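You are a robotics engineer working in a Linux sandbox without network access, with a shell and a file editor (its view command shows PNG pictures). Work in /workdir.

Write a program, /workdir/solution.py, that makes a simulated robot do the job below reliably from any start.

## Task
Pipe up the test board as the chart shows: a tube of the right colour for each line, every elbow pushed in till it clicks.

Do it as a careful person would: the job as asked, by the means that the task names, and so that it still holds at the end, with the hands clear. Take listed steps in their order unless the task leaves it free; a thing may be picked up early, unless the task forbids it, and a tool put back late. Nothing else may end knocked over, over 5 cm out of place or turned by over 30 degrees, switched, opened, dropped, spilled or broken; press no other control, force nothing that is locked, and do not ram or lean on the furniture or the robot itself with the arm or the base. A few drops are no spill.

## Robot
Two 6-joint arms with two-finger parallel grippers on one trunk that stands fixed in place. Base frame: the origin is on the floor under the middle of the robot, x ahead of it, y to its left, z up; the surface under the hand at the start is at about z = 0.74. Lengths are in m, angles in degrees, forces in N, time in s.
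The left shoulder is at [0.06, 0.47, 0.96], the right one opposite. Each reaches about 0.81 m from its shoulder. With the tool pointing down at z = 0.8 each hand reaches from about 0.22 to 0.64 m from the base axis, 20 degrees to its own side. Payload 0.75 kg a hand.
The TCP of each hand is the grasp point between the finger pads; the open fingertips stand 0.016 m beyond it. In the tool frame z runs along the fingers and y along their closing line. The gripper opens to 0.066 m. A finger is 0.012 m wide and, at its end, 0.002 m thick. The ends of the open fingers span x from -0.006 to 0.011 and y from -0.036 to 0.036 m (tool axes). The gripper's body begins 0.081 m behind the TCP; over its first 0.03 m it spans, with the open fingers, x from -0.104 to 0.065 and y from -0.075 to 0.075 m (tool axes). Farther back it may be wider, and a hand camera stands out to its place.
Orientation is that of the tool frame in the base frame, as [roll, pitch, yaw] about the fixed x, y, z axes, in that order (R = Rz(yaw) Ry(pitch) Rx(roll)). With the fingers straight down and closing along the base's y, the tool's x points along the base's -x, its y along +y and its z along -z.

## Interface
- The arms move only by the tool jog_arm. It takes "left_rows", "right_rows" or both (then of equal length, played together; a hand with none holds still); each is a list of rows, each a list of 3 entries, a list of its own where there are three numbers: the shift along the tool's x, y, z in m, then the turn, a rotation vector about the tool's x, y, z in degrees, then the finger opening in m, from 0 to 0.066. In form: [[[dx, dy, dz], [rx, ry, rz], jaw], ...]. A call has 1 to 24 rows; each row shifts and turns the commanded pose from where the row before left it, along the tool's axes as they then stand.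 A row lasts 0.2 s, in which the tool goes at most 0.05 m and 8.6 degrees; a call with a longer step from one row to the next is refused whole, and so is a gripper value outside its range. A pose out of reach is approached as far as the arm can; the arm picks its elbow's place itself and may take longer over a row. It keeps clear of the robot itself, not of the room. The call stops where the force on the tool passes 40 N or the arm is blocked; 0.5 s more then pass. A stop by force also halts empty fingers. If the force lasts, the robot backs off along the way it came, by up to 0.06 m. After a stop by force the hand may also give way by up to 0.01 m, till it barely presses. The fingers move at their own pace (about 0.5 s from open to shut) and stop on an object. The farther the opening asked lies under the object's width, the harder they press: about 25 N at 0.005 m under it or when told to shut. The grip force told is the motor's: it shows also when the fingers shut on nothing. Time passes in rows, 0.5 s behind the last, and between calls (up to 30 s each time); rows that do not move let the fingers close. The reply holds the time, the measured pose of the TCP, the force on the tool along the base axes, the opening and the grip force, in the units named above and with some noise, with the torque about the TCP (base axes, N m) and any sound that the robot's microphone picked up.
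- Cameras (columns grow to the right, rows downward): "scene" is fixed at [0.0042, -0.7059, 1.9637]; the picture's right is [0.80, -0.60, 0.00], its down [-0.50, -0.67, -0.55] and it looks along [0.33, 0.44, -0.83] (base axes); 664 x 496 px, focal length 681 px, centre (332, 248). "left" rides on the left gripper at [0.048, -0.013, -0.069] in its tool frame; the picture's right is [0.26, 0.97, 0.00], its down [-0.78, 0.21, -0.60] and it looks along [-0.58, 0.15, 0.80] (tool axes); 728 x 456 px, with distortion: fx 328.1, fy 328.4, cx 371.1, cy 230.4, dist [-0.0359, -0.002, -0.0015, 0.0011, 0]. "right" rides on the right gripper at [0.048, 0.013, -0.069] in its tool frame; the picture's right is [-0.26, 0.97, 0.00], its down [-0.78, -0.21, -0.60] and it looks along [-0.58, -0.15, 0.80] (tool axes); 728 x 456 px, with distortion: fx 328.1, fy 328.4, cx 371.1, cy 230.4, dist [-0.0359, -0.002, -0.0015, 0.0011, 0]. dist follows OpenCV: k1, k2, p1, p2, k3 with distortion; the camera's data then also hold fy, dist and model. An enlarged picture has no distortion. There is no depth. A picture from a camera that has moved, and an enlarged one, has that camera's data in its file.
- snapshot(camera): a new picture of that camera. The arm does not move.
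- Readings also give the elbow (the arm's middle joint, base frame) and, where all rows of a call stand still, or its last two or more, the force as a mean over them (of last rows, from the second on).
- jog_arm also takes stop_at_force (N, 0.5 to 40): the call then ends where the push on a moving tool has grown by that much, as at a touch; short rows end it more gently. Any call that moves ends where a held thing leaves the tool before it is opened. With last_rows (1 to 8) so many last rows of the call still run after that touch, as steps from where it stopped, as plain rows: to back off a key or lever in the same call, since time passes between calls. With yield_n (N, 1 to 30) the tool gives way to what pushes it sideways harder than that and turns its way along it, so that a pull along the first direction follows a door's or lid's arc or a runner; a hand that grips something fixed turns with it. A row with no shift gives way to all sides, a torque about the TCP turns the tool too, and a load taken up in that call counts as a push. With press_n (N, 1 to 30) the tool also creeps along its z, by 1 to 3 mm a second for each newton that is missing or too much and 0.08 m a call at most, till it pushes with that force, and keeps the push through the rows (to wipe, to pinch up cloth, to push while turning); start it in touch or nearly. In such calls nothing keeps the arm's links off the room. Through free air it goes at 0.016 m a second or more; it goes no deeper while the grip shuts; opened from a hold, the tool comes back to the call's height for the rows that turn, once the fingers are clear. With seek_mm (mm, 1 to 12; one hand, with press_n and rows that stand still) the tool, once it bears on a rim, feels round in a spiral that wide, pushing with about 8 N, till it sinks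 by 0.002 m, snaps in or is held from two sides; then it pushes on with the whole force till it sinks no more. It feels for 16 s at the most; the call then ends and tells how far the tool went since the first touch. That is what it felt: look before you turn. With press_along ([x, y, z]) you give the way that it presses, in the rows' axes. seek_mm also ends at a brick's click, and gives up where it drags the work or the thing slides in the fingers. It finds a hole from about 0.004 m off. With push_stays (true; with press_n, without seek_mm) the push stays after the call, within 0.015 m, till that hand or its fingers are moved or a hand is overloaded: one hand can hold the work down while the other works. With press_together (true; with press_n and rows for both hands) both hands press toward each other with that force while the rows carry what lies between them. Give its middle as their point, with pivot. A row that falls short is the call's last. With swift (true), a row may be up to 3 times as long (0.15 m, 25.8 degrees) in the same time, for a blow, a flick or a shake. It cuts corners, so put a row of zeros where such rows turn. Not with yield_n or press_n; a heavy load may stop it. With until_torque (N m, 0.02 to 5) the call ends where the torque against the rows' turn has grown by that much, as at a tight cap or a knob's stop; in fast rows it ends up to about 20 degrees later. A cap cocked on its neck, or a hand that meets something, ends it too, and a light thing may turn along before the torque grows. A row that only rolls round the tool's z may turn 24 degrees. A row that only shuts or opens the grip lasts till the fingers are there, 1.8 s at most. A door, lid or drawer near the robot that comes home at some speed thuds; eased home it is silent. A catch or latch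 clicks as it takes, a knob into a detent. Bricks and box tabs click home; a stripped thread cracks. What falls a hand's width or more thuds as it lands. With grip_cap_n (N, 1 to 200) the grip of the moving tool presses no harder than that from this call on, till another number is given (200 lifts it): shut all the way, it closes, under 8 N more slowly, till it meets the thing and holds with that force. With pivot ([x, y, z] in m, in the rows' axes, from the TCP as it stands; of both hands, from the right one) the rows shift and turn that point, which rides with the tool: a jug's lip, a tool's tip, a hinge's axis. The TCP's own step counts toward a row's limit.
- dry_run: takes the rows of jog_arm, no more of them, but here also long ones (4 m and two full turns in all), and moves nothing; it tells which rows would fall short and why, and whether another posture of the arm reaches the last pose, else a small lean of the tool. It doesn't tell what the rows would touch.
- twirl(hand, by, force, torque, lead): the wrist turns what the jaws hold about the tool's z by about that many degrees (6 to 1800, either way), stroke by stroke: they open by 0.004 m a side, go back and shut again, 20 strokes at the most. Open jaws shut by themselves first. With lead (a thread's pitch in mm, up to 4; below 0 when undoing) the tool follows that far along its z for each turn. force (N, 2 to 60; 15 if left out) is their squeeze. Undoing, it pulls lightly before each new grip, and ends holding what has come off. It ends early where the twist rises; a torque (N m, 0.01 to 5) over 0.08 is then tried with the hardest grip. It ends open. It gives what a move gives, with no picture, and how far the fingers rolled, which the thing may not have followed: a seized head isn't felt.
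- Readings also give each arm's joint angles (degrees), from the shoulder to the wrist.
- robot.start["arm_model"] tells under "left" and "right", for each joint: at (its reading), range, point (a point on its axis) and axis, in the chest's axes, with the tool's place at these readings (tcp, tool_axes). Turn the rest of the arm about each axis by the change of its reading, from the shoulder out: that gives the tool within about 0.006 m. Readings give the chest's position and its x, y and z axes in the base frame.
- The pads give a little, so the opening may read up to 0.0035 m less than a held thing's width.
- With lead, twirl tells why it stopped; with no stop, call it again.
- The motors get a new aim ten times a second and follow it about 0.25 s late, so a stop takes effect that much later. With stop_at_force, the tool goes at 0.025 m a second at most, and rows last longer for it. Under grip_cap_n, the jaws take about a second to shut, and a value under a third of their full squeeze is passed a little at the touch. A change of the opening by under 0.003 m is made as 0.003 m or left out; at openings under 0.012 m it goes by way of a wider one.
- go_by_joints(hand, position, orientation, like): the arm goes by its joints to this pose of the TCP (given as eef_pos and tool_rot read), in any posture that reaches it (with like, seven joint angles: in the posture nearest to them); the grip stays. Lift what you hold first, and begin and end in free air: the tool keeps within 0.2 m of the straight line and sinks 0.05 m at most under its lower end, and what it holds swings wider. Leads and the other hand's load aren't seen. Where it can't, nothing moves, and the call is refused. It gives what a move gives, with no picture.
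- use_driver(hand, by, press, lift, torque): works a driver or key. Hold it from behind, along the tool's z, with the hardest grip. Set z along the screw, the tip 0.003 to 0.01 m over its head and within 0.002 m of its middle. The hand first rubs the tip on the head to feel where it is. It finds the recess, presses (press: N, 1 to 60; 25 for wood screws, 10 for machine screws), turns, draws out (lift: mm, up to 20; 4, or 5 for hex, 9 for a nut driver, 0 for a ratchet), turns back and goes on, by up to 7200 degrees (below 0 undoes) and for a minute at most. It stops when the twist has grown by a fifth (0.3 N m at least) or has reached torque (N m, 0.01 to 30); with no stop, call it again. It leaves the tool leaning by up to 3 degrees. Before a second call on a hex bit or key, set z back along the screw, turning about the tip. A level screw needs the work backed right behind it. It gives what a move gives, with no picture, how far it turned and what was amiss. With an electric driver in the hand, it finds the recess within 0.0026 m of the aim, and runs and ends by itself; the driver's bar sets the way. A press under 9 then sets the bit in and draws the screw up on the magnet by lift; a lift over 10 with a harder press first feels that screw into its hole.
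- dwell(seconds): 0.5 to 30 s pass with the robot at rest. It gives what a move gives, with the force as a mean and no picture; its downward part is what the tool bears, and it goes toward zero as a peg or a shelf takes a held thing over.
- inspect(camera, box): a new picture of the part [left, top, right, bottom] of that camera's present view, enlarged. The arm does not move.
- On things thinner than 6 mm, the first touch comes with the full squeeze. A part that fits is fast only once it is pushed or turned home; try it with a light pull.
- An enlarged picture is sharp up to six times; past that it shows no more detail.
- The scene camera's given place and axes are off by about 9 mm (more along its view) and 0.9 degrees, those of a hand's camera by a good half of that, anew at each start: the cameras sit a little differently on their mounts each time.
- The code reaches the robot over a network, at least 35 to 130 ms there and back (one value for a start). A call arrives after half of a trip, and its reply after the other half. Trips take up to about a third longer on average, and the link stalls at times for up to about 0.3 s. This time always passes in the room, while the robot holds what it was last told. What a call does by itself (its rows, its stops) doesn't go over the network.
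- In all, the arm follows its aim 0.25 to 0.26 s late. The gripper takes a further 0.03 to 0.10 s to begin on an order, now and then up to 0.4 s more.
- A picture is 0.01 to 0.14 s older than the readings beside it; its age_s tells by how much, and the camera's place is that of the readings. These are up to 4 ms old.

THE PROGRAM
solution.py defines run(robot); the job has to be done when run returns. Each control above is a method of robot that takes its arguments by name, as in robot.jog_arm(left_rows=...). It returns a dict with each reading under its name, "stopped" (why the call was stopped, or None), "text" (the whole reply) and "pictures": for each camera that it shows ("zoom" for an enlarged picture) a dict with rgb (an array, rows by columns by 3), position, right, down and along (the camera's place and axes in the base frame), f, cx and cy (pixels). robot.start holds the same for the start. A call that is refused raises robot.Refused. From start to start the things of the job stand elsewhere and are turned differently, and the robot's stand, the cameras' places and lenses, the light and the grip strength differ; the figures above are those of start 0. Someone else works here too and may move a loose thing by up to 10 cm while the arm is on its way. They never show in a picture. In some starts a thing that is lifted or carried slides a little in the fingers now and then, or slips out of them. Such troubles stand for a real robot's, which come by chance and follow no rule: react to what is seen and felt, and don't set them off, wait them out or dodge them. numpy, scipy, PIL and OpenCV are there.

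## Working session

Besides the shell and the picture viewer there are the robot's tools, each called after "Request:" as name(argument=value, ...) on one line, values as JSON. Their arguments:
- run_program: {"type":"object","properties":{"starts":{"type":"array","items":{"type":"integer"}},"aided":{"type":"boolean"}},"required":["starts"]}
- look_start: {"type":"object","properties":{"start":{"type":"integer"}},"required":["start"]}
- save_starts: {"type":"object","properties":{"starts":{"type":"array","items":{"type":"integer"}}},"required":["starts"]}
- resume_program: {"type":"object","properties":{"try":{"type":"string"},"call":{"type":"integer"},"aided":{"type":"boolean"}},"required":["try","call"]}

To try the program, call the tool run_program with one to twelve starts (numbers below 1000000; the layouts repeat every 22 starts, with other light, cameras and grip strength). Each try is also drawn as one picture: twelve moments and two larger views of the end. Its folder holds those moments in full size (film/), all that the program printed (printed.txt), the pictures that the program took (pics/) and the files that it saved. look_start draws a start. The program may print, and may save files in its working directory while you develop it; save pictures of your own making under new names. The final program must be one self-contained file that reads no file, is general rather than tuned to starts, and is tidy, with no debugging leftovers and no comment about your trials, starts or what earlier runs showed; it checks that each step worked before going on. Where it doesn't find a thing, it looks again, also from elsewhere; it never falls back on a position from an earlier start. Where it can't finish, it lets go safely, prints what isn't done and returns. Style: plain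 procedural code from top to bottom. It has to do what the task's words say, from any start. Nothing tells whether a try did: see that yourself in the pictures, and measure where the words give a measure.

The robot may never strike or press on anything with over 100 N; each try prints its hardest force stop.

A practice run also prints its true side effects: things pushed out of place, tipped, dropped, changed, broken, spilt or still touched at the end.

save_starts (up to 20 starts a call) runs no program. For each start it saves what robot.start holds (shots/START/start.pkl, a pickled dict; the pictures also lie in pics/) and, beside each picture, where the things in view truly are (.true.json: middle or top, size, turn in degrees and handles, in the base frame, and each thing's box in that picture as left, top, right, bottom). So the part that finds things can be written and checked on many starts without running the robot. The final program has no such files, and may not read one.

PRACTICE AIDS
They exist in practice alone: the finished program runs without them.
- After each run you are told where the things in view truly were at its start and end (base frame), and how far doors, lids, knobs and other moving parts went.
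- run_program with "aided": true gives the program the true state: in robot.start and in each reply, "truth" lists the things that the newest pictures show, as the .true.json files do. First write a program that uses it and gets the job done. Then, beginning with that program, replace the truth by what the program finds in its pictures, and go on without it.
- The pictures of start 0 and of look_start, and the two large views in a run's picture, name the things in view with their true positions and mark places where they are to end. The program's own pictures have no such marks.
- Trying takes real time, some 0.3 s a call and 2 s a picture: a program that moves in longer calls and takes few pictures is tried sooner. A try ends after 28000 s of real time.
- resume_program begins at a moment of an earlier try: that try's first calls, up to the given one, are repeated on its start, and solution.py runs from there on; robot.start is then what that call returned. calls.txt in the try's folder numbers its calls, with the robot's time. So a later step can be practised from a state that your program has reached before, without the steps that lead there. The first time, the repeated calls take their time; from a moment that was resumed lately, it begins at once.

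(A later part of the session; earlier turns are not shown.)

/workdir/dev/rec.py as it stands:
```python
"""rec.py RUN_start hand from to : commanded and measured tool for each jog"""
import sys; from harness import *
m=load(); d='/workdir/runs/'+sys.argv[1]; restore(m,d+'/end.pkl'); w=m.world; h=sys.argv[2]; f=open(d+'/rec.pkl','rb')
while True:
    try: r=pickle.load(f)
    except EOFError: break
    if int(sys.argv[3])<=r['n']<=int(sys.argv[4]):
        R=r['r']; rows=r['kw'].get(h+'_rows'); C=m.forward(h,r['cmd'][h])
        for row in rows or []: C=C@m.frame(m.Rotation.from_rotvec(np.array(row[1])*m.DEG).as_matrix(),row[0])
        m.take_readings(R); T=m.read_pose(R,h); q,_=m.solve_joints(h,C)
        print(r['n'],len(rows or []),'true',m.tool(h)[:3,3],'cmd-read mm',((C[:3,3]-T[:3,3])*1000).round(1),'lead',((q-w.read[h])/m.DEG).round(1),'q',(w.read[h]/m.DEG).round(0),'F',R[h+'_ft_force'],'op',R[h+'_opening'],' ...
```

```bash
cd /workdir && awk -F'[][ ]' '$2>=800 && $2<=1400' runs/038_start53/log.txt | cut -c1-170 | grep -v -E 'spot|swing|ring |settled|opening|arranged|hover|brushed|above|refit|last' | head -130
```

```text
[803 1453s] press [0.2122 0.3003 0.    ] [-0. -0. -3.] tip [ 0.1905 -0.1418 -3.1816] [-6.6, -11.7, 5.6]
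[804 1455s] press [ 0.1905 -0.1418 -3.1816] [-0. -0. -8.] tip [-0.2525 -0.8916 -7.1801] [-2.5, -5.9, 6.5]
[805 1457s] press [-0.2525 -0.8916 -7.1801] [ -0.  -0. -12.] tip [-0.0336 -0.7541 -8.6646] [6.3, 10.2, 14.5]
[806 1458s]    reply: {'heard': 'snap'}
[806 1458s] press [-0.0336 -0.7541 -8.6646] [ -0.  -0. -14.] tip [ -0.1123  -0.7245 -13.4333] [-1.1, -3.5, 15.1]
[809 1465s] == step {'left': 'stem', 'right': None} anchor 7
[825 1488s] == step {'left': None, 'right': 'body'} anchor 7
[832 1497s] swung 0.5966 1.7647
[840 1513s] press [0.0008 0.0121 0.    ] [-0. -0. -3.] tip [-0.819   0.7717 -2.1709] [-3.9, -5.4, 5.3]
[841 1514s] press [ 0.      0.     -2.1709] [ 0.  -0.  -4.5] tip [-0.8971  1.4277 -4.283 ] [1.0, 1.9, 6.6]
[842 1516s] press [-0.8971  1.4277 -4.283 ] [-0. -0. -8.] tip [-1.3685  1.4793 -5.7836] [-4.2, -5.6, 10.2]
[843 1517s] press [-1.3685  1.4793 -5.7836] [ -0.  -0. -12.] tip [-1.0821  1.2359 -8.0751] [-0.8, 0.1, 14.8]
[845 1517s] swung 0.6463 7.3662
[845 1517s] righted 0 [ 1.1751 -0.0404 -8.0413] [4.5407 0.1586]
[846 1520s] press [ 1.1751 -0.0404 -8.0413] [ -0.  -0. -14.] tip [  0.5403  -0.2845 -10.9336] [-4.4, -5.1, 16.0]
[847 1522s] press [  1.1751  -0.0404 -10.9336] [ -0.  -0. -17.] tip [  1.004    0.1878 -12.1213] [-1.1, 2.2, 24.0]
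[850 1525s] swung 0.6047 9.347
[850 1525s] righted 1 [  2.697   -1.2045 -11.9999] [ 4.791  -3.4673]
[851 1529s] press [  2.697   -1.2045 -11.9999] [ -0.  -0. -12.] tip [  2.0194  -1.0698 -12.5831] [-4.8, -4.4, 17.0]
[852 1531s] press [  2.697   -1.2045 -12.5831] [ -0.  -0. -16.] tip [  1.8801  -0.9862 -12.6407] [3.3, 5.5, 20.2]
[853 1532s] press [  2.697   -1.2045 -12.6407] [ -0.  -0. -20.] tip [  1.7157  -1.1737 -12.9789] [-8.0, -9.0, 25.0]
[855 1538s] pull 5 [  1.3935  -0.4197 -10.3144]
[856 1540s] pull 8 [ 1.4297 -0.4836 -8.6248]
[857 1541s] pull 11 [6.7363 4.8643 7.5937]
[858 1542s] SETBACK the elbow did not click into port P
[858 1542s] == step {'left': None, 'right': 'body'} anchor 7
[869 1560s] press [ 0.6163 -0.0913  0.    ] [-0. -0. -3.] tip [ 0.721  -0.6397 -2.6867] [-5.4, -7.3, 4.6]
[870 1562s] press [ 0.721  -0.6397 -2.6867] [-0. -0. -8.] tip [-0.2477 -0.5358 -7.3322] [2.8, 4.3, 6.9]
[871 1564s] press [-0.2477 -0.5358 -7.3322] [ -0.  -0. -12.] tip [-0.2851 -0.4318 -9.5665] [3.3, 5.5, 15.3]
[872 1566s] press [-0.2851 -0.4318 -9.5665] [ -0.  -0. -14.] tip [ -0.1282  -0.3798 -10.0864] [-2.6, -3.7, 19.5]
[873 1567s] press [ -0.2851  -0.4318 -10.0864] [ -0.  -0. -17.] tip [  0.2214  -0.689  -11.8227] [1.2, 2.6, 20.5]
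[876 1570s] swung 0.6588 9.0768
[876 1570s] righted 1 [  1.861   -0.3891 -11.0936] [ 3.3481 -1.3032]
[877 1574s] press [  1.861   -0.3891 -11.0936] [ -0.  -0. -12.] tip [  1.6147  -0.648  -10.9379] [-3.8, -5.8, 15.7]
[878 1576s] press [  1.861   -0.3891 -10.9379] [ -0.  -0. -16.] tip [  1.7407  -0.7518 -11.4346] [-4.4, -5.0, 20.9]
[879 1578s] press [  1.861   -0.3891 -11.4346] [ -0.  -0. -20.] tip [  2.0256  -0.736  -11.7251] [-1.8, 0.8, 26.1]
[881 1583s] pull 5 [ 1.1316 -0.0668 -9.9732]
[882 1585s] pull 8 [ 1.2859  0.2687 -8.383 ]
[883 1586s] pull 11 [ 1.4701  0.6528 -6.1192]
[884 1588s] pull 14 [ 1.9068  0.6495 -2.2057]
[885 1589s] pull 17 [ 2.1916  0.5781 -0.021 ]
[886 1591s] pull 20 [1.8736 0.8111 1.0419]
[887 1592s] SETBACK the elbow did not click into port P
[887 1592s] == step {'left': None, 'right': 'body'} anchor 7
[889 1595s] SETBACK the tube slipped out of the right hand
[889 1595s] == step {'left': None, 'right': None} anchor 7
[922 1658s] tubes board red:4** yellow:-15** yellow:5 green:3** blue:-3* blue:-3 blue:-4
[922 1658s] next right namespace(colour='blue', put_down=0, ports=['2', 'P'], inserter='right') 3.9374 0
[927 1675s] offset -0.005 0.002
[929 1678s] down [-0.0011 -0.001   0.0007] False 3.9374
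[931 1682s] == step {'left': None, 'right': 'tube'} anchor 7
[934 1690s]    reply: {'heard': 'pop'}
[949 1710s] hanging 0 0.5902 [0.3769 0.0945 0.8905] stem [-0.0567  0.8099 -0.5838] arm [-0.2842 -0.5736 -0.7682]
[952 1714s] hanging 0 0.5655 [0.377  0.095  0.8908] stem [ 0.0193  0.8339 -0.5516] arm [-0.2864 -0.524  -0.8021]
[956 1722s] hanging 0 0.6448 [0.3771 0.0943 0.8914] stem [-0.0551  0.8127 -0.58  ] arm [-0.3322 -0.5627 -0.7569]
[967 1739s] == step {'left': 'stem', 'right': None} anchor 7
[981 1762s] == step {'left': None, 'right': 'body'} anchor 7
[993 1788s] press [-0.2026 -0.4665  0.    ] [-0. -0. -3.] tip [ 0.387  -1.0108 -2.6512] [-4.4, -8.9, 4.4]
[994 1790s] press [ 0.387  -1.0108 -2.6512] [-0. -0. -8.] tip [ 0.5089 -1.3229 -8.0785] [4.7, 6.8, 8.0]
[995 1791s] press [ 0.5089 -1.3229 -8.0785] [ -0.  -0. -12.] tip [  0.6141  -1.3643 -10.3249] [-1.3, -0.8, 16.2]
[996 1793s]    reply: {'heard': 'snap'}
[996 1793s] press [  0.6141  -1.3643 -10.3249] [ -0.  -0. -14.] tip [  0.7846  -1.0958 -14.7046] [-3.7, -5.0, 15.6]
[999 1798s] == step {'left': None, 'right': None}  8
[1033 1868s] tubes board red:4** yellow:-7** yellow:4 green:2** blue:-8* blue:-4 blue:-5
[1033 1868s] next left namespace(colour='blue', put_down=0, ports=['2', 'P'], inserter='left') 4.9554 1
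[1039 1893s] offset 0.001 0.0016
[1041 1896s] down [0.0022 0.0026 0.0023] True 4.9554
[1043 1900s] == step {'left': 'tube', 'right': None} anchor 7
[1057 1924s] hanging 0 0.8422 [ 0.424  -0.1307  0.9024] stem [ 0.3977  0.125  -0.909 ] arm [0.2573 0.9358 0.2412]
[1072 1945s] hanging 0 0.6911 [ 0.5025 -0.0693  0.862 ] stem [-0.4192  0.295  -0.8587] arm [-0.6767  0.529   0.5121]
[1087 1967s] hanging 0 0.7291 [ 0.4913 -0.0564  0.8579] stem [-0.6298  0.162  -0.7597] arm [-0.7512  0.1219  0.6487]
[1087 1967s] SETBACK no way to take the elbow was found
[1087 1967s] == step {'left': 'tube', 'right': None} anchor 7
[1105 1993s] hanging 0 0.8077 [ 0.4514 -0.1724  0.8775] stem [ 0.4111  0.2117 -0.8867] arm [-0.0512  0.9765  0.2094]
[1120 2014s] hanging 0 0.8925 [ 0.4312 -0.1521  0.9107] stem [ 0.3763  0.2377 -0.8955] arm [-0.3272  0.9384  0.1115]
[1135 2036s] hanging 0 0.7012 [ 0.4882 -0.0528  0.8908] stem [-0.3117  0.123  -0.9422] arm [-0.7637  0.5575  0.3255]
[1158 2070s] hanging 0 0.7659 [ 0.4969 -0.0603  0.8792] stem [-0.6334  0.1392 -0.7612] arm [-0.6942  0.3323  0.6385]
[1160 2076s] SETBACK the elbow does not hang as needed
[1160 2076s] == step {'left': 'tube', 'right': None} anchor 7
[1178 2104s] hanging 0 0.7673 [ 0.3976 -0.1277  0.877 ] stem [ 0.7342  0.2491 -0.6315] arm [0.3682 0.6354 0.6787]
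[1195 2140s] hanging 0 0.6165 [ 0.3601 -0.0357  0.9342] stem [0.6506 0.7036 0.2857] arm [ 0.7012 -0.412  -0.582 ]
[1198 2144s] hanging 0 0.5944 [ 0.3599 -0.0361  0.9344] stem [0.6058 0.73   0.3163] arm [ 0.7392 -0.3694 -0.5631]
[1202 2152s] hanging 0 0.5944 [ 0.3599 -0.0361  0.9344] stem [0.6058 0.73   0.3163] arm [ 0.7392 -0.3694 -0.5631]
[1212 2177s] LOST
[1212 2177s] SETBACK the elbow was not found
[1212 2177s] == step {'left': 'tube', 'right': None} anchor 7
[1216 2186s] == step {'left': None, 'right': None} anchor 7
[1251 2254s] tubes board red:4** yellow:-5** yellow:4 green:4** blue:-2* blue:-0 blue:-1
[1251 2254s] next left namespace(colour='blue', put_down=1, ports=['2', 'P'], inserter='left') 0.9343 2
[1257 2282s] offset -0.0005 0.0016
[1259 2285s] down [-0.0006  0.0001  0.0008] False 0.9343
[1261 2288s] == step {'left': 'tube', 'right': None} anchor 7
[1277 2321s] hanging 0 0.9218 [ 0.4626 -0.0863  0.9379] stem [-0.2998 -0.88   -0.3684] arm [ 0.5988  0.1271 -0.7908]
[1279 2330s]    reply: {'heard': 'pop'}
[1288 2345s] == step {'left': None, 'right': 'stem'} anchor 7
[1303 2366s] == step {'left': 'body', 'right': None} anchor 7
[1309 2373s] swung 0.5316 16.4108
[1320 2395s] press [-1.0126 -0.1024  0.    ] [-0. -0. -3.] tip [-1.3994  0.7396 -1.1098] [-1.7, 1.4, 7.4]
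[1321 2396s] press [ 0.8841 -0.4673 -1.1098] [ 1.3262 -0.7009 -4.5   ] tip [-0.1668 -0.5265 -4.2957] [-7.4, 5.2, 5.5]
[1322 2398s] press [-0.1668 -0.5265 -4.2957] [-0. -0. -8.] tip [-0.1535 -0.0498 -6.8839] [9.6, -5.8, 3.8]
[1323 2400s] press [-0.1535 -0.0498 -6.8839] [ -0.  -0. -12.] tip [-0.0357 -0.3376 -9.5747] [-3.3, 1.8, 15.6]
[1324 2401s]    reply: {'heard': 'snap'}
[1324 2401s] press [-0.0357 -0.3376 -9.5747] [ -0.  -0. -14.] tip [ -0.1331  -0.1398 -13.7992] [5.9, -2.2, 16.3]
[1327 2406s] == step {'left': None, 'right': None}  8
[1360 2472s] tubes board red:2** yellow:-2** yellow:-0 green:4** blue:-0 blue:-6
[1383 2529s] tubes left yellow:-1 blue:-3
[1400 2563s] tubes right blue:5
[1400 2563s] next right namespace(colour='blue', put_down=0, ports=['IN', '1'], inserter='left') 1.1353 0
```

```bash
cd /workdir && ls runs/038_start49/pics | tail -24; ls runs/038_start49/film; tail -3 runs/038_start49/calls.txt | cut -c1-300; cat runs/038_start49/printed.txt; du -sh runs; df -h /workdir | tail -1; dev/py dev/rec.py 038_start49 left 1476 1497
```

```text
953_zoom.json
953_zoom.png
962_zoom.json
962_zoom.png
963_zoom.json
963_zoom.png
965_zoom.json
965_zoom.png
966_zoom.json
966_zoom.png
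982_zoom.json
982_zoom.png
983_zoom.json
983_zoom.png
985_zoom.json
985_zoom.png
986_zoom.json
986_zoom.png
988_zoom.json
988_zoom.png
998_zoom.json
998_zoom.png
999_zoom.json
999_zoom.png
00_0s.png
01_53s.png
02_131s.png
03_213s.png
04_343s.png
05_664s.png
06_826s.png
07_1130s.png
08_1401s.png
09_1728s.png
10_2361s.png
11_2613s.png
1527 2604.9 s jog_arm
1528 2609.8 s jog_arm
1529 2613.3 s jog_arm
filled 14 mishaps 0 calls 1529 real 2951
26G	runs
/dev/vda        252G   28G   54G  34% /
1476 0 true [0.4128 0.1841 0.8696] cmd-read mm [ 2.7 -0.4  5.6] lead [-0.1 -0.6 -0.3  0.   0.1  0.4] q [ 19.  41. 126. 120.  87. -61.] F [-0.4, -0.4, 1.1] op 0.0046 
1477 0 true [0.4128 0.1841 0.8696] cmd-read mm [ 2.7 -0.4  5.6] lead [-0.1 -0.6 -0.3  0.   0.1  0.4] q [ 19.  41. 126. 120.  87. -61.] F [-0.1, 0.5, 0.7] op 0.0046 
1478 0 true [0.4128 0.1842 0.8695] cmd-read mm [ 2.7 -0.5  5.7] lead [-0.  -0.6 -0.3  0.1  0.1  0.4] q [ 19.  41. 126. 120.  87. -61.] F [-0.5, -0.7, 1.7] op 0.0046 
1481 24 true [0.4344 0.019  0.9055] cmd-read mm [ -14.4 -112.5 -108.4] lead [  20.5   27.2   -0.8 -223.8    3.8   98.7] q [  40.   33.   85.   54.   44. -114.] F [-5.9, 5.4, -3.7] op 0.0046 
1482 7 true [ 0.4385 -0.019   0.8974] cmd-read mm [ -5.9 -61.1  27.7] lead [  8.2   1.5  -2.8 -19.8 -17.7 -14.6] q [  48.   35.   79.   35.   33. -128.] F [-15.5, 20.4, -4.5] op 0.0044 
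1485 0 true [ 0.4394 -0.0204  0.8983] cmd-read mm [  2.2 -12.6  29.1] lead [ 0.7 -1.5 -1.5  0.8 -1.2 -1.1] q [  48.   36.   79.   35.   32. -129.] F [-12.5, 17.6, -4.7] op 0.0044 
1486 0 true [ 0.4398 -0.021   0.8984] cmd-read mm [  1.8 -12.   29.1] lead [ 0.7 -1.6 -1.3  0.9 -1.2 -1. ] q [  48.   36.   79.   35.   32. -129.] F [-10.1, 14.8, -4.6] op 0.0044 
1487 0 true [ 0.4399 -0.0213  0.8981] cmd-read mm [  1.7 -11.7  29.4] lead [ 0.7 -1.7 -1.2  0.9 -1.1 -1. ] q [  48.   36.   79.   35.   32. -129.] F [-10.1, 12.4, -4.7] op 0.0044 
1490 24 true [ 0.4363 -0.0053  0.908 ] cmd-read mm [  0.1  46.6 183.7] lead [ -4.1 -14.8  -9.8  -4.   20.5  17.7] q [  46.   35.   75.   28.   43. -130.] F [2.8, -1.3, 1.9] op 0.0046 STOP
1493 0 true [ 0.436  -0.0049  0.9072] cmd-read mm [ 2.7 -3.2 17.5] lead [ 0.  -1.3 -0.6  0.1 -0.1  0. ] q [  46.   35.   75.   28.   43. -130.] F [3.3, -3.9, -1.7] op 0.0046 
1494 0 true [ 0.4359 -0.0047  0.9068] cmd-read mm [ 2.9 -3.4 17.9] lead [ 0.  -1.3 -0.7  0.1 -0.1  0.1] q [  46.   35.   75.   28.   43. -130.] F [2.5, -2.0, -1.9] op 0.0046 
1497 24 true [0.4512 0.0375 0.9423] cmd-read mm [14.3 40.  29.6] lead [-6.8 -5.6  7.5 14.7  1.  -3.6] q [  40.   28.   84.   42.   44. -134.] F [-9.7, 8.7, 1.4] op 0.0046 
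```

```bash
cd /workdir && cat src/c_camera.py src/d_board.py src/e_elbow.py
```

```text
# ---------------------------------------------------------------- pictures

def nominal_mount(hand):
    side = SIDE[hand]
    right = unit(np.array([-0.2558 * side, 0.9667, 0.0]))
    along = unit(np.array([-0.5769, -0.1527 * side, 0.8024]))
    return frame(np.column_stack([right, np.cross(along, right), along]),
                 [0.0478, 0.01265 * side, -0.06935])


def given_pose(picture):
    u, _, v = np.linalg.svd(np.column_stack([picture["right"], picture["down"], picture["along"]]))
    return frame(u @ v, picture["position"])


def camera_at(hand, q):
    return forward(hand, q) @ world.mount[hand]


def make_view(hand, picture):
    given = shifted(given_pose(picture), -world.camera_bias[hand])
    world.read[hand] = joints_for_reading(hand, world.read[hand], given @ inverse(nominal_mount(hand)))
    fingers = [[part[:FINGER_BALLS] for part in arm_balls(side, joints(side))] for side in HANDS]
    return Record(hand=hand, rgb=picture["rgb"], read=world.read[hand], pose=camera_at(hand, joints(hand)),
                  fingers=[np.concatenate(parts) for parts in zip(*fingers)],
                  focal=np.array([picture["f"], picture.get("fy", picture["f"])]),
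                  centre=np.array([picture["cx"], picture["cy"]]), dist=picture.get("dist"))


def project(view, points, pose=None):
    """Pixels of points in a view; `pose` puts the camera elsewhere."""
    local = place(inverse(view.pose if pose is None else pose), points)
    xy = local[..., :2] / np.maximum(local[..., 2:], 1e-3)
    if view.dist is not None:
        k1, k2, p1, p2, k3 = view.dist
        x, y = xy[..., 0], xy[..., 1]
        r = np.minimum(x * x + y * y, 3)
        gain = 1 + r * (k1 + r * (k2 + r * k3))
        xy = np.stack([x * gain + 2 * p1 * x * y + p2 * (r + 2 * x * x),
                       y * gain + p1 * (r + 2 * y * y) + 2 * p2 * x * y], axis=-1)
    return xy * view.focal + view.centre


def rays(view, pixels):
    xy = (np.asarray(pixels, float).reshape(-1, 2) - view.centre) / view.focal
    if view.dist is not None and len(xy):
        xy = cv2.undistortPoints(xy[:, None], np.eye(3), np.asarray(view.dist, float))[:, 0]
    return unit(np.column_stack([xy, np.ones(len(xy))]) @ view.pose[:3, :3].T)


def in_picture(view, pixels, border=0):
    size = np.array(view.rgb.shape[1::-1])
    return np.all((pixels >= border) & (pixels <= size - 1 - border), axis=-1)


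def is_hidden(eyes, points, balls):
    """Whether balls stand between each eye and each point."""
    sights, middles = (np.float32(spots - eyes[..., None, :]) for spots in (points, balls[0]))
    ahead = unit(sights) @ np.swapaxes(middles, -1, -2)
    along = np.clip(ahead, 0, length(sights)[..., None])
    return np.any((middles ** 2).sum(-1)[..., None, :] + along * (along - 2 * ahead) < (balls[1] + 0.0012) ** 2, axis=-1)


def come_to_rest():
    """Pictures are older than their readings, so let the last move die away before taking one."""
    if not world.still:
        time.sleep(0.5)
        world.still = True


def snapshot(hand):
    come_to_rest()
    return make_view(hand, listen(world.robot.snapshot(camera=hand))["pictures"][hand])


def close_up(hand, point, radius):
    """An enlarged picture of what lies within `radius` of a point; None if it is out of view."""
    lens, camera = world.lens[hand], camera_at(hand, joints(hand))
    depth = place(inverse(camera), point)[2]
    size = np.array(lens.rgb.shape[1::-1])
    middle = project(lens, point, camera)
    if depth < 0.02 or not in_picture(lens, middle, 2):
        return None
    half = size * np.clip(radius * lens.focal[0] / depth / size[1], 1 / 12, 1 / 2)
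    middle = np.clip(middle, half, size - half)
    box = np.concatenate([middle - half, middle + half]).round().astype(int).tolist()
    come_to_rest()
    return make_view(hand, listen(world.robot.inspect(camera=hand, box=box))["pictures"]["zoom"])


def flatten(view, plane, xs, ys, image=None):
    """The picture as it lies on the x-y plane of the frame `plane`."""
    grid = np.stack([*np.meshgrid(xs, ys), np.zeros((len(ys), len(xs)))], axis=-1)
    pixels = project(view, place(plane, grid)).astype(np.float32)
    return cv2.remap(view.rgb if image is None else image, pixels[..., 0], pixels[..., 1], cv2.INTER_LINEAR)


# ---------------------------------------------------------------- the board, and calibration on it

# The ports' mouths in the board's frame: x to the right, y away from the robot.
PORTS = {name: np.array([x, y, 0]) / 1000 for name, (x, y) in {
    "1": (-109, 48), "2": (-109, -10), "3": (-109, -68), "G": (-49, 70), "C": (105, 74),
    "X": (-49, 0), "A": (-16, 0), "B": (17, 0), "P": (50, 0), "UP": (105, -6),
    "IN": (-49, -78), "OUT": (-13, -78), "AUX": (25, -78), "DOWN": (105, -66)}.items()}
PORT_POINTS = np.array(list(PORTS.values()))
CHART_POINTS = 1.17 * PORT_POINTS  # the chart is an enlarged plan of the board
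BLUE_VALVE = np.array(list(itertools.product((-71, 67), (-48, 21), (-26, -5)))) / 1000  # its corners


def mouth(port):
    return place(world.board, PORTS[port])


def chart_pose(board, spots):
    """The plane of a chart that stands at x, y from its usual place behind the board, and is turned by z."""
    foot = frame(turn(2, spots[..., 2]), spots * FLAT + [0, 0.2, -PORT_HEIGHT])
    return board @ foot @ frame(turn(0, 60 * DEG)) @ frame(origin=(0, 0.161, 0))


def find_rings(view, plane, half_x, half_y, step=0.0007):
    """Middles of the rings on a plane, told by their concentric edges."""
    xs, ys = np.arange(-half_x, half_x, step), np.arange(-half_y, half_y, step)
    image = cv2.GaussianBlur(flatten(view, plane, xs, ys).astype(np.float32), (0, 0), 0.6)
    dx, dy = cv2.Sobel(image, -1, 1, 0) / 8, cv2.Sobel(image, -1, 0, 1) / 8
    ones = np.ones(3, np.float32)
    xx, yy, xy = (dx * dx) @ ones, (dy * dy) @ ones, (dx * dy) @ ones
    power = xx + yy + 0.5 * cv2.GaussianBlur(xx + yy, (0, 0), 0.002 / step) + 6
    reach = int(0.009 / step)
    y, x = np.mgrid[-reach:reach + 1, -reach:reach + 1] * step * 1000
    radius, bearing = np.hypot(x, y), np.arctan2(y, x)
    weight = ((radius > 2.3) & (radius < 7.5)) / np.maximum(radius, 1)
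    weight /= weight.sum()
    score = (cv2.filter2D((xx - yy) / power, -1, weight * np.cos(2 * bearing))
             + cv2.filter2D(2 * xy / power, -1, weight * np.sin(2 * bearing)))
    peak = (score == cv2.dilate(score, np.ones((reach, reach)))) & (score > 0.28)
    i, j = np.nonzero(peak[1:-1, 1:-1])
    i, j = i + 1, j + 1
    across = (score[i, j + 1] - score[i, j - 1]) / (4 * score[i, j] - 2 * score[i, j + 1] - 2 * score[i, j - 1] + 1e-9)
    along = (score[i + 1, j] - score[i - 1, j]) / (4 * score[i, j] - 2 * score[i + 1, j] - 2 * score[i - 1, j] + 1e-9)
    return np.column_stack([xs[j] + across * step, ys[i] + along * step, np.zeros(len(i))])


def match_ports(rings, max_shift, max_turn):
    """The best way to lay the ports over the rings: port numbers and ring numbers."""
    best, pairs = 0, np.zeros((2, 0), int)
    for angle in np.arange(-max_turn, max_turn + 1, 2) * DEG:
        for scale in (0.92, 0.96, 1, 1.04, 1.08):
            ports = scale * PORT_POINTS @ turn(2, angle).T
            shifts = (rings[:, None] - ports).reshape(-1, 3)
            shifts = shifts[length(shifts) < max_shift]
            if len(shifts):
                gaps = length((ports + shifts[:, None])[:, :, None] - rings)
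                score = np.maximum(0, 1 - (gaps.min(axis=2) / 0.007) ** 2).sum(axis=1)
                if score.max() > best:
                    best, gaps = score.max(), gaps[score.argmax()]
                    found = np.nonzero(gaps.min(axis=1) < 0.007)[0]
                    pairs = found, gaps[found].argmin(axis=1)
    return pairs


def sighting(view, thing, points, pixels):
    """A record that a view shows points of the board or the chart at these pixels."""
    return Record(hand=view.hand, read=view.read, lens=Record(focal=view.focal, centre=view.centre, dist=view.dist),
                  thing=thing, points=points, pixels=pixels)


def sight_ports(view, max_shift, max_turn):
    rings = find_rings(view, world.board, 0.125 + max_shift, 0.1 + max_shift)
    ports, found = match_ports(rings, max_shift, max_turn)
    return sighting(view, "board", PORT_POINTS[ports], project(view, place(world.board, rings[found])))


def fit_calibration():
    """Fit the poses of board and chart, the joints' zero errors and the cameras' seats to all sightings."""
    arm_spread = [1 * DEG, 0.6 * DEG, 0.8 * DEG, 2.5 * DEG, 2 * DEG, 2.5 * DEG] + [0.4 * DEG] * 3 + [0.005] * 3
    spreads = np.array([0.3, 0.1, 0.1, 0.0007] + 2 * arm_spread + [0.1, 0.1, 0.3])

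    def unpack(x):
        board = frame(turn(2, x[..., 0] - np.pi / 2), x[..., 1:4] + [0.46, -0.03, TABLE_Z + PORT_HEIGHT])
        arms = {hand: (x[..., at:at + 6], nominal_mount(hand) @ nudge(x[..., at + 6:at + 12])) for hand, at in zip(HANDS, (4, 16))}
        return {"board": board, "chart": chart_pose(board, x[..., 28:])}, arms

    def errors(x):
        things, arms = unpack(x)
        return np.concatenate([
            project(seen.lens, place(things[seen.thing], seen.points),
                    forward(seen.hand, seen.read + arms[seen.hand][0]) @ arms[seen.hand][1]) - seen.pixels
            for seen in world.sightings], axis=1).reshape(len(x), -1)

    for slack in (30, 10, 3, 1.5, 1, 1, 1):
        world.calibration = improve(world.calibration, errors, slack, (0.5 / spreads) ** 2)[0]
    things, arms = unpack(world.calibration)
    world.board, world.chart = things["board"], things["chart"]
    for hand in HANDS:
        world.offset[hand], world.mount[hand] = arms[hand]
    return np.median(np.abs(errors(world.calibration[None])))


def aim_camera(hand, point, distance, tilt, heading, roll, ahead=0.3, aside=0):
    """Tool pose(s) from which the hand's camera sees `point` ahead of the fingertips."""
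    pose = tool_pose(np.zeros(3), tilt, heading, roll)
    camera = pose @ world.mount[hand]
    sight = unit(camera[..., :3, 2] - ahead * camera[..., :3, 1] + aside * camera[..., :3, 0])
    return shifted(pose, point - np.asarray(distance)[..., None] * sight - camera[..., :3, 3])


def outward(hand, point):
    """The heading from a hand's shoulder to a point."""
    return np.arctan2(*(point - world.shoulder[hand])[1::-1])


def calibration_postures(hand, count):
    """Postures that look at the board and differ as much as they can in the wrist."""
    draw = np.random.default_rng(0).uniform
    middle = world.board[:3, 3]
    poses = aim_camera(hand, middle, draw(0.24, 0.36, 1500), draw(0, 55, 1500) * DEG,
                       outward(hand, middle) + draw(-100, 100, 1500) * DEG, draw(-np.pi, np.pi, 1500))
    q, margin = solve_joints(hand, poses)
    sight = unit(middle - (poses @ world.mount[hand])[:, :3, 3])
    q = q[(margin > 10 * DEG) & (sight[:, 2] < -0.72) & (poses[:, 2, 3] > 0.93) & (poses[:, 0, 3] < middle[0] + 0.03)]
    chosen = [q[np.argmin(length(q[:, 3:] - [0, 70 * DEG, 0]))]]
    while len(chosen) < count:
        gaps = length((q[:, None] - chosen) * [2, 2, 2, 1.3, 1.3, 0.6]).min(axis=1)
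        chosen.append(q[gaps.argmax()])
    return sorted(chosen, key=lambda angles: angles[5])


def calibrate():
    """Find the board and learn from its ports how far the arms' readings are off."""
    world.sightings = []
    for hand in HANDS:
        park(OTHER[hand])
        for dx, dy in ((0, 0), (0, 0.07), (0, -0.07), (-0.06, 0), (0.06, 0)):
            middle = world.board[:3, 3] + [dx, dy, 0]
            travel(hand, aim_camera(hand, middle, 0.33, 42 * DEG, outward(hand, middle), SIDE[hand] * 150 * DEG))
            seen = sight_ports(snapshot(hand), 0.14, 26)
            if len(seen.points) >= 10:
                break
        else:
            raise Setback("the board was not found")
        world.sightings.append(seen)
        error, postures = fit_calibration(), calibration_postures(hand, 9)
        for number, q in enumerate(postures if joints(hand)[5] < 0 else postures[::-1]):
            travel(hand, forward(hand, q))
            seen = sight_ports(snapshot(hand), 0.04 if number < 4 else 0.02, 8)
            if len(seen.points) >= 7:
                world.sightings.append(seen)
                error = fit_calibration()
        note("calibrated", hand, error)
        if sum(seen.hand == hand for seen in world.sightings) < 6 or error > 0.7:
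            raise Setback("the arms could not be calibrated on the board")


# ---------------------------------------------------------------- seeing elbows

# A pixel's tint is its greenness and its yellowness. For each colour, the straight borders in that
# plane: weights of the two and an offset, scaled to give about 1 on the pure colour.
COLOURS = {"red": [(-4.6, 0, -0.15)], "yellow": [(5.2, 2.3, -0.62), (-7, 7, -0.3)],
           "green": [(3.4, 0, -0.33), (5, -5, 0.5)], "blue": [(0, -2.6, 0)]}
# An elbow's frame has z along the stem and x along the arm. Its parts: axis, from, to, radius.
PLASTIC = [(2, -0.0057, 0.0166, 0.0065), (2, -0.007, 0.017, 0.0053), (0, 0, 0.0165, 0.0055)]
STEEL = [(2, 0.017, 0.0292, 0.003), (2, 0.029, 0.030, 0.0024), (0, 0.0165, 0.019, 0.0048)]
COLOURED = [(2, -0.0063, 0.0165, 0.0062), (0, 0, 0.0163, 0.0053), (0, 0.019, 0.026, 0.002)]
STEM_TIP = np.array([0, 0, 0.030])
BULK = np.array([0.0032, 0, 0.004])  # the middle of its plastic
SEATED = 0.0134  # how far the stem goes into a port


def seat_of(port):
    """Where the origin of an elbow is that sits in a port."""
    return mouth(port) + (STEM_TIP[2] - SEATED) * UP


def softened(view):
    return cv2.GaussianBlur(view.rgb.astype(np.float32), (0, 0), 0.7)


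def colour_strength(view, colour):
    red, green, blue = cv2.split(softened(view))
    bright = np.maximum(np.maximum(np.maximum(red, green), blue) + 20, 50 if colour == "green" else 80)
    greenness, yellowness = (green - 0.59 * red - 0.41 * blue) / bright, (0.5 * (red + green) - blue) / bright
    return np.min([a * greenness + b * yellowness + c for a, b, c in COLOURS[colour]], axis=0)


def stands_out(strength, least):
    """Where a colour is strong, up to the middle of its blurred edges."""
    low, high = cv2.erode(strength, np.ones((7, 7))), cv2.dilate(strength, np.ones((7, 7)))
    return (low > 0.7 * least) & (high > least) | (strength > np.clip((low + high) / 2, least, 0.7))


def has_colour(view, colour):
    """Where a picture has a colour, with the gleams and shades between such parts."""
    strength, size = colour_strength(view, colour), 2 * int(view.focal[0] / 90) + 1
    mask = stands_out(strength, 0.46)
    return mask | (cv2.morphologyEx(np.uint8(mask), cv2.MORPH_CLOSE, np.ones((size, size))) > 0) & (strength > 0.2)


def depth_in(mask):
    """For each pixel, how far it lies inside a mask; negative outside."""
    mask = cv2.morphologyEx(mask.astype(np.uint8), cv2.MORPH_CLOSE, np.ones((3, 3)))
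    return cv2.distanceTransform(mask, cv2.DIST_L2, 5) - cv2.distanceTransform(1 - mask, cv2.DIST_L2, 5)


def sample(image, pixels):
    spots = np.float32(pixels).reshape(-1, 2)
    rows = len(spots) // 1000 + 1
    spots = np.resize(spots, (rows, 1000, 2))
    values = cv2.remap(image, spots, None, cv2.INTER_LINEAR, borderMode=cv2.BORDER_REPLICATE)
    return values.reshape(rows * 1000, -1)[:pixels.size // 2].reshape(pixels.shape[:-1] + image.shape[2:])


def pixel_size(view, points):
    return place(inverse(view.pose), points)[..., 2] / view.focal[0]


def ray_gaps(view, elbows, directions, parts):
    """By how much each ray of a view misses the parts of the elbow(s); negative if it hits."""
    source = np.float32(place(inverse(elbows), view.pose[:3, 3]))[..., None]
    ray = np.float32(np.swapaxes(elbows[..., :3, :3], -1, -2)) @ np.float32(directions.T)
    gaps = []
    for axis, low, high, radius in parts:
        (o, p, q), (a, b, c) = ([v[..., (axis + k) % 3, :] for k in range(3)] for v in (source, ray))
        across = np.sqrt(b * b + c * c) + 1e-6
        side = np.abs(p * c - q * b) / across
        end = (np.abs(o - a * (p * b + q * c) / across ** 2 - (low + high) / 2) - (high - low) / 2) * across
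        squash = np.abs(a) + 0.02
        cap = np.maximum(end, 0) / squash
        rim = np.sqrt(cap * cap + side * side) + 1e-9
        gaps.append(np.maximum((rim - radius) * rim / np.sqrt((cap / squash) ** 2 + side * side + 1e-18),
                               np.minimum(end - squash * radius, 0) - np.maximum(rim - radius, 0)))
    return np.min(gaps, axis=0)


def match_elbow(views, colour, guesses, expected=None, stiffness=(8, 1e5)):
    """Of many guesses at an elbow's pose, the one that grows into the best match with the pictures."""
    middle = place(guesses, BULK).mean(axis=0)
    radius = max(0.024, 0.015 + length(place(guesses, BULK) - middle).max())
    disc = lattice(0, (radius, radius), 0.0018).reshape(-1, 2)
    disc = disc[length(disc) < radius]
    patches = []
    for view in views:
        scale = pixel_size(view, middle)
        pixels = project(view, middle) + disc / scale
        pixels = pixels[in_picture(view, pixels)]
        source, directions = view.pose[:3, 3], rays(view, pixels)
        gaps = -scale * sample(depth_in(has_colour(view, colour)), pixels)
        weight = np.where(sample(softened(view), pixels).max(axis=-1) > 64, 1, 0.3 * (expected is None))
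        weight[is_hidden(source, source + length(middle - source) * directions, view.fingers)] = 0
        patches.append((view, directions, gaps, np.where(gaps < 0, 1, weight)))

    for blur, keep in zip([0.003] * 4 + [0.002] * 2 + [0.0012] * 3, (96, 48, 24, 16, 12, 8, 6, 4, 1)):
        origin = guesses if expected is None else expected

        def errors(x):
            poses = origin[..., None, :, :] @ nudge(x)
            return np.concatenate([
                weight * (np.tanh(ray_gaps(view, poses, directions, COLOURED) / blur) - np.tanh(gaps / blur))
                for view, directions, gaps, weight in patches], axis=-1)
        x, cost = improve(nudge_between(origin, guesses), errors, 1.0, np.repeat(stiffness, 3))
        guesses = (origin @ nudge(x))[np.argsort(cost)[:keep]]
    return guesses[0]


def skin(parts):
    """Points all over the parts' round faces."""
    angle = np.arange(0, 360, 10) * DEG
    return np.concatenate([np.roll(np.column_stack([np.full(36, at), radius * np.cos(angle), radius * np.sin(angle)]), axis, axis=1)
                           for axis, low, high, radius in parts for at in np.linspace(low, high, int((high - low) / 0.001) + 1)])


def find_edges(view, elbow, colour, reach):
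    """Rays through the picture's edges near the outline of an elbow, and how many there could have been."""
    points = np.vstack([skin(PLASTIC), skin(STEEL)])
    pixels = project(view, place(elbow, points))
    gap, right, down = (ray_gaps(view, elbow, rays(view, pixels + step), PLASTIC + STEEL) for step in ((0, 0), (1, 0), (0, 1)))
    outer = (gap > -0.00004) & in_picture(view, pixels, 2)
    rim = place(elbow, points[outer])
    outer[outer] = ~is_hidden(view.pose[:3, 3], rim, view.fingers) & (room_distance(rim) > 0.003)
    plastic = (np.arange(len(points)) < len(skin(PLASTIC)))[outer]
    normals = unit(np.column_stack([right - gap, down - gap])[outer]) / pixel_size(view, elbow[:3, 3])
    offsets = np.linspace(-reach, reach, 25)

    def profile(image, shift):
        return sample(image, pixels[outer][:, None] + (offsets + shift)[:, None] * normals[:, None])

    image, mask = cv2.GaussianBlur(view.rgb.astype(np.float32), (0, 0), 0.8), np.float32(has_colour(view, colour))
    contrast = length(profile(image, 0.0002) - profile(image, -0.0002))
    inside = np.maximum(profile(mask, -0.001), profile(mask, -0.002))
    contrast *= np.where(plastic[:, None], inside * (1 - profile(mask, 0.0005)), 1 - inside)
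    best = (contrast * np.exp(-0.5 * (offsets / reach) ** 2)).argmax(axis=1)
    found = (contrast.max(axis=1) > 12) & (best > 0) & (best < 24)
    return rays(view, (pixels[outer] + offsets[best, None] * normals)[found]), len(found)


def sharpen_elbow(views, colour, elbow, expected=None):
    """An elbow's pose fitted to the edges in the pictures, and the share of its outline that fits.

    Each view may show it a little shifted, so that errors in the cameras' places do not turn it."""
    origin = elbow if expected is None else expected
    x = np.append(nudge_between(origin, elbow), np.zeros(3 * len(views)))
    stiffness = np.repeat([1e-5, 0.05] + [3] * len(views), 3)

    def as_seen(x):
        return [shifted(origin @ nudge(x), shift) for shift in np.split(x[..., 6:], len(views), axis=-1)]

    def errors(x):
        return np.concatenate([ray_gaps(view, poses, directions, PLASTIC + STEEL)
                               for view, poses, (directions, _) in zip(views, as_seen(x), edges)], axis=-1)

    for reach in (0.003, 0.002, 0.0015, 0.001, 0.0007):
        edges = [find_edges(view, pose, colour, reach) for view, pose in zip(views, as_seen(x))]
        for _ in range(3):
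            x = improve(x, errors, reach / 4, stiffness)[0]
    return origin @ nudge(x), np.sum(np.abs(errors(x)) < 0.0004) / max(sum(count for _, count in edges), 50)


def any_way_round(middle):
    """Guesses at the pose of an elbow of which only the place is known."""
    rot = Rotation.random(200, random_state=0).as_matrix()
    return frame(rot, middle - rot @ BULK)
```

```bash
cd /workdir && cat dev/zooms.py dev/near.py; for s in 44 45 47; do echo == $s; grep -n -E 'press|pull|righted|SETBACK|snap|== step' runs/038_start$s/log.txt | cut -d: -f2- | awk -F'[][ ]' -v s=$s '(s==44&&$2>545&&$2<600)||(s==45&&$2>935&&$2<1085)||(s==47&&$2>895&&$2<1110)' | sed -E 's/press \[[^]]*\] \[[^]]* ([-0-9.]+) *\] tip/p\1/; s/\[[-0-9., ]*\]$//; s/ [0-9]+s\]/]/; s/([0-9]\.[0-9])[0-9]+/\1/g; s/ +/ /g' | tr '\n' ' ' | fold -w 4000; echo; done
```

```text
"""zooms.py RUN start@call ...: the two newest refit views, whole, with the elbow drawn"""
import sys; from harness import *; import cv2
m=load(); ims=[]
for a in sys.argv[2:]:
    s,n=a.split('@'); f=[f for f in sorted(glob.glob(f'/workdir/runs/{sys.argv[1]}_start{s}/v*_refit.pkl')) if int(f.split('/v')[-1][:4])<=int(n)][-1]
    vs,elbow,colour=load_views(f)
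    for v in (vs+vs)[:2]:
        im=v.rgb.copy()
        for p in m.project(v,m.place(elbow,np.array([[0,0,0.03],[0,0,0.044]]))): cv2.circle(im,p.astype(int).tolist(),4,(255,0,255),-1)
        cv2.putText(im,a+v.hand[0],(5,30),0,1.1,(255,0,255),2); ims.append(cv2.resize(im,(437,274),interpolation=cv2.INTER_AREA))
while len(ims)%4: ims.append(ims[0]*0)
cv2.imwrite('/workdir/tmp/a.png',np.vstack([np.hstack(ims[i:i+4]) for i in range(0,len(ims),4)])[...,::-1])
"""near.py RUN KIND start@call ...: print the overlay files of that kind just before the calls"""
import sys,glob
for a in sys.argv[3:]:
    s,n=a.split('@'); fs=[f for f in sorted(glob.glob(f'/workdir/runs/{sys.argv[1]}_start{s}/n*_{sys.argv[2]}.jpg')) if int(f.split('/n')[-1][:4])<=int(n)]
    print(fs[-1])
== 44
[558] p-3. [ 0.6 -0.3 -2.7 ]  [559] p-8. [ 0.7 -0.2 -7.2]  [560] p-12. [ 0.8 -0.1 -9.3]  [561] p-14. [ 1.0 -0.1 -11.9]  [562] p-17. [ 1.0 -0.1 -12.1]  [565] righted 1 [ -1.2 0.9 -11.2]  [566] p-12. [ -0.9 0.9 -10.5]  [567] p-16. [ -0.7 1.0 -10.6]  [568] p-20. [ -0.6 1.0 -10.7]  [570] pull 5  [571] pull 8  [572] pull 11  [573] SETBACK the elbow did not click into port A [573] == step {'left': 'stem', 'right': 'body'} 4 [576] == step {'left': 'stem', 'right': None} 4 [591] == step {'left': None, 'right': 'body'} 4 
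== 45
[949] p-3. [-0.4 0.7 -1.5]  [950] p-4.5 [-0.3 0.6 -1.4]  [951] p-4.5 [-1.3 -0.7 -3.2]  [952] p-8. [-1.0 -0.7 -6.7]  [953] p-12. [-1.1 -0.2 -8.4]  [954] p-14. [-0.8 -0.2 -9.0]  [955] p-17. [-0.7 -0.2 -9.4]  [958] righted 1 [-0.7 -0.2 -8.4]  [959] p-12. [-0.9 -0.2 -9.6]  [960] p-16. [ -1.0 -0.3 -10.0]  [961] p-20. [ -1.0 -0.4 -10.4]  [963] pull 5  [964] pull 8  [965] SETBACK the elbow did not click into port A [965] == step {'left': 'stem', 'right': 'body'} 8 [976] p-3. [-1.0 -1.0 -2.6]  [977] p-8. [-1.0 -0.7 -7.1]  [978] p-12. [-1.0 -0.7 -9.0]  [979] p-14. [-0.9 -0.6 -9.5]  [980] p-17. [-1.0 -0.5 -9.8]  [983] righted 1 [ -1.2 -0.4 -10.1]  [984] p-12. [ -1.5 -0.2 -10.1]  [985] p-16. [ -1.5 -0.3 -10.5]  [986] p-20. [ -1.6 -0.3 -12.5]  [988] pull 5  [989] pull 8  [990] SETBACK the elbow did not click into port A [990] == step {'left': 'stem', 'right': 'body'} 8 [993] == step {'left': 'stem', 'right': None} 8 [1008] == step {'left': None, 'right': 'body'} 8 [1036] == step {'left': 'stem', 'right': 'body'} 8 [1048] p-3. [-1.1 -0.4 -1.8]  [1049] p-4.5 [-0.5 -0.9 -2.4]  [1050] p-8. [-0.5 -1.2 -7.1]  [1051] p-12. [-0.4 -1.0 -9.1 ]  [1052] p-14. [-0.4 -0.8 -9.5]  [1053] p-17. [ -0.4 -0.9 -10.1]  [1056] righted 1 [-0.3 -0.6 -7.7]  [1057] p-12. [-0.4 -0.8 -8.3]  [1058] p-16. [-0.6 -0.7 -8.4]  [1059] p-20. [-0.5 -0.4 -9.2]  [1062] righted 2 [-0.8 -0.6 -8.4]  [1063] p-16. [-1.1 -0.4 -8.9 ]  [1064] p-20. [-1.0 -0.3 -9.1 ]  [1065] p-24. [-1.0 -0.4 -9.4]  [1067] pull 5  [1068] pull 8  [1069] SETBACK the elbow did not click into port A [1069] == step {'left': 'stem', 'right': 'body'} 8 [1082] p-3. [-0.4 -1.2 -2.8]  [1083] p-8. [-0.5 -1.1 -7.2]  [1084] p-12. [-0.3 -0.9 -9.8]  
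== 47
[900] == step {'left': 'body', 'right': None} anchor 9 [915] p-3. [-0.4 -0.0 -2.9]  [916] p-8. [-0.7 0.1 -6.6]  [917] p-12. [-0.3 0.1 -8.8]  [918] p-14. [ -0.3 0.0 -10.5 ]  [919] p-17. [ -0.2 0.0 -10.9 ]  [922] righted 1 [ 0.0 -0.3 -10.5]  [923] p-12. [ 0.1 -0.2 -10.3]  [924] p-16. [ 0.2 -0.2 -10.8]  [925] p-20. [ 0.5 -0.4 -11.3]  [927] pull 5  [928] pull 8  [929] pull 11  [930] SETBACK the elbow did not click into port 1 [930] == step {'left': 'body', 'right': None} anchor 9 [943] p-3. [-0.2 0.2 -2.9]  [944] p-8. [-0.6 0.1 -6.0]  [945] p-12. [-0.2 0.1 -8.8 ]  [946] p-14. [ -0.1 -0.0 -10.3]  [947] p-17. [ 0.1 -0.0 -10.4 ]  [950] righted 1 [ 0.1 -0.2 -10.1]  [951] p-12. [ 0.2 -0.1 -10.9]  [952] p-16. [ 0.2 -0.0 -10.8 ]  [953] p-20. [ 0.2 -0.0 -11.0 ]  [955] pull 5  [956] pull 8  [957] pull 11  [958] SETBACK the elbow did not click into port 1 [958] == step {'left': 'body', 'right': None} anchor 9 [971] p-3. [ 0.0 0.2 -1.6]  [972] p-4.5 [-0.3 0.3 -3.2 ]  [973] p-8. [ 0.1 0.4 -7.0]  [974] p-12. [ 0.1 0.2 -8.8]  [975] p-14. [ 0.3 0.4 -10.5]  [976] p-17. [ 0.4 0.5 -10.5]  [979] righted 1 [-0.5 0.1 -9.1]  [980] p-12. [ -0.4 0.0 -10.4]  [981] p-16. [ -0.2 0.0 -10.4]  [982] p-20. [ -0.2 0.3 -10.9 ]  [985] righted 2 [-0.7 -0.0 -9.1]  [986] p-16. [ -0.6 0.0 -10.3]  [987] p-20. [ -0.5 0.2 -10.5]  [988] p-24. [ -0.3 0.5 -11.3]  [990] pull 5  [991] pull 8  [992] pull 11  [993] SETBACK the elbow did not click into port 1 [993] == step {'left': 'body', 'right': None} anchor 9 [1008] == step {'left': None, 'right': 'stem'} anchor 9 [1022] == step {'left': 'body', 'right': None} anchor 9 [1035] p-3. [ 1.5 -1.1 0.5]  [1036] p-4.5 [-0.7 0.8 -0.8]  [1037] p-4.5 [-0.3 0.4 -3.8]  [1038] p-8. [-0.7 0.6 -6.4]  [1039] p-12. [-0.3 0.7 -8.4]  [1040] p-14. [-0.1 0.6 -9.5]  [1041] p-17. [-0.2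 0.7 -9.6]  [1044] righted 1 [-0.2 -0.2 -9.1]  [1045] p-12. [-0.1 -0.0 -8.8]  [1046] p-16. [-0.0 -0.0 -9.1]  [1047] p-20. [ 0.1 -0.1 -9.4]  [1050] righted 2 [-0.2 -0.3 -9.2]  [1051] p-16. [ 0.1 -0.4 -9.3]  [1052] p-20. [ 0.1 -0.3 -10.0]  [1053] p-24. [ 0.0 -0.1 -10.4 ]  [1055] pull 5  [1056] pull 8  [1057] pull 11  [1058] SETBACK the elbow did not click into port 1 [1058] == step {'left': 'body', 'right': None} anchor 9 [1073] p-3. [-0.0 -0.2 -2.2]  [1074] p-8. [-0.3 -0.2 -7.1]  [1075] p-12. [ 0.1 -0.1 -9.0]  [1076] p-14. [ 0.1 -0.2 -10.4]  [1077] p-17. [ 0.3 -0.2 -10.8]  [1080] righted 1 [ 0.0 -0.4 -10.1]  [1081] p-12. [ 0.2 -0.4 -9.4]  [1082] p-16. [ 0.2 -0.3 -9.6]  [1083] p-20. [ -0.0 -0.3 -10.6]  [1086] righted 2 [ -0.2 -0.3 -10.0]  [1087] p-16. [ 0.2 -0.2 -10.6]  [1088] p-20. [ 0.4 -0.2 -11.5]  [1089] p-24. [ 0.1 0.0 -12.2]  [1091] pull 5  [1092] pull 8  [1093] pull 11  [1094] SETBACK the elbow did not click into port 1 [1094] == step {'left': 'body', 'right': None} anchor 9 [1105] p-3. [-0.4 0.4 -1.6]  [1106] p-4.5 [-0.5 0.2 -3.5 ]  [1107] p-8. [-0.6 0.4 -7.0]  [1108] p-12. [-0.3 0.4 -8.6]  [1109] p-14. [-0.3 0.3 -9.7 ]  
```

```bash
cd /workdir && dev/py dev/zooms.py 038 44@565 45@958 45@983 45@1056 47@922 47@979 47@1044 47@1080 53@850 53@876
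```

```text
(no output)
```

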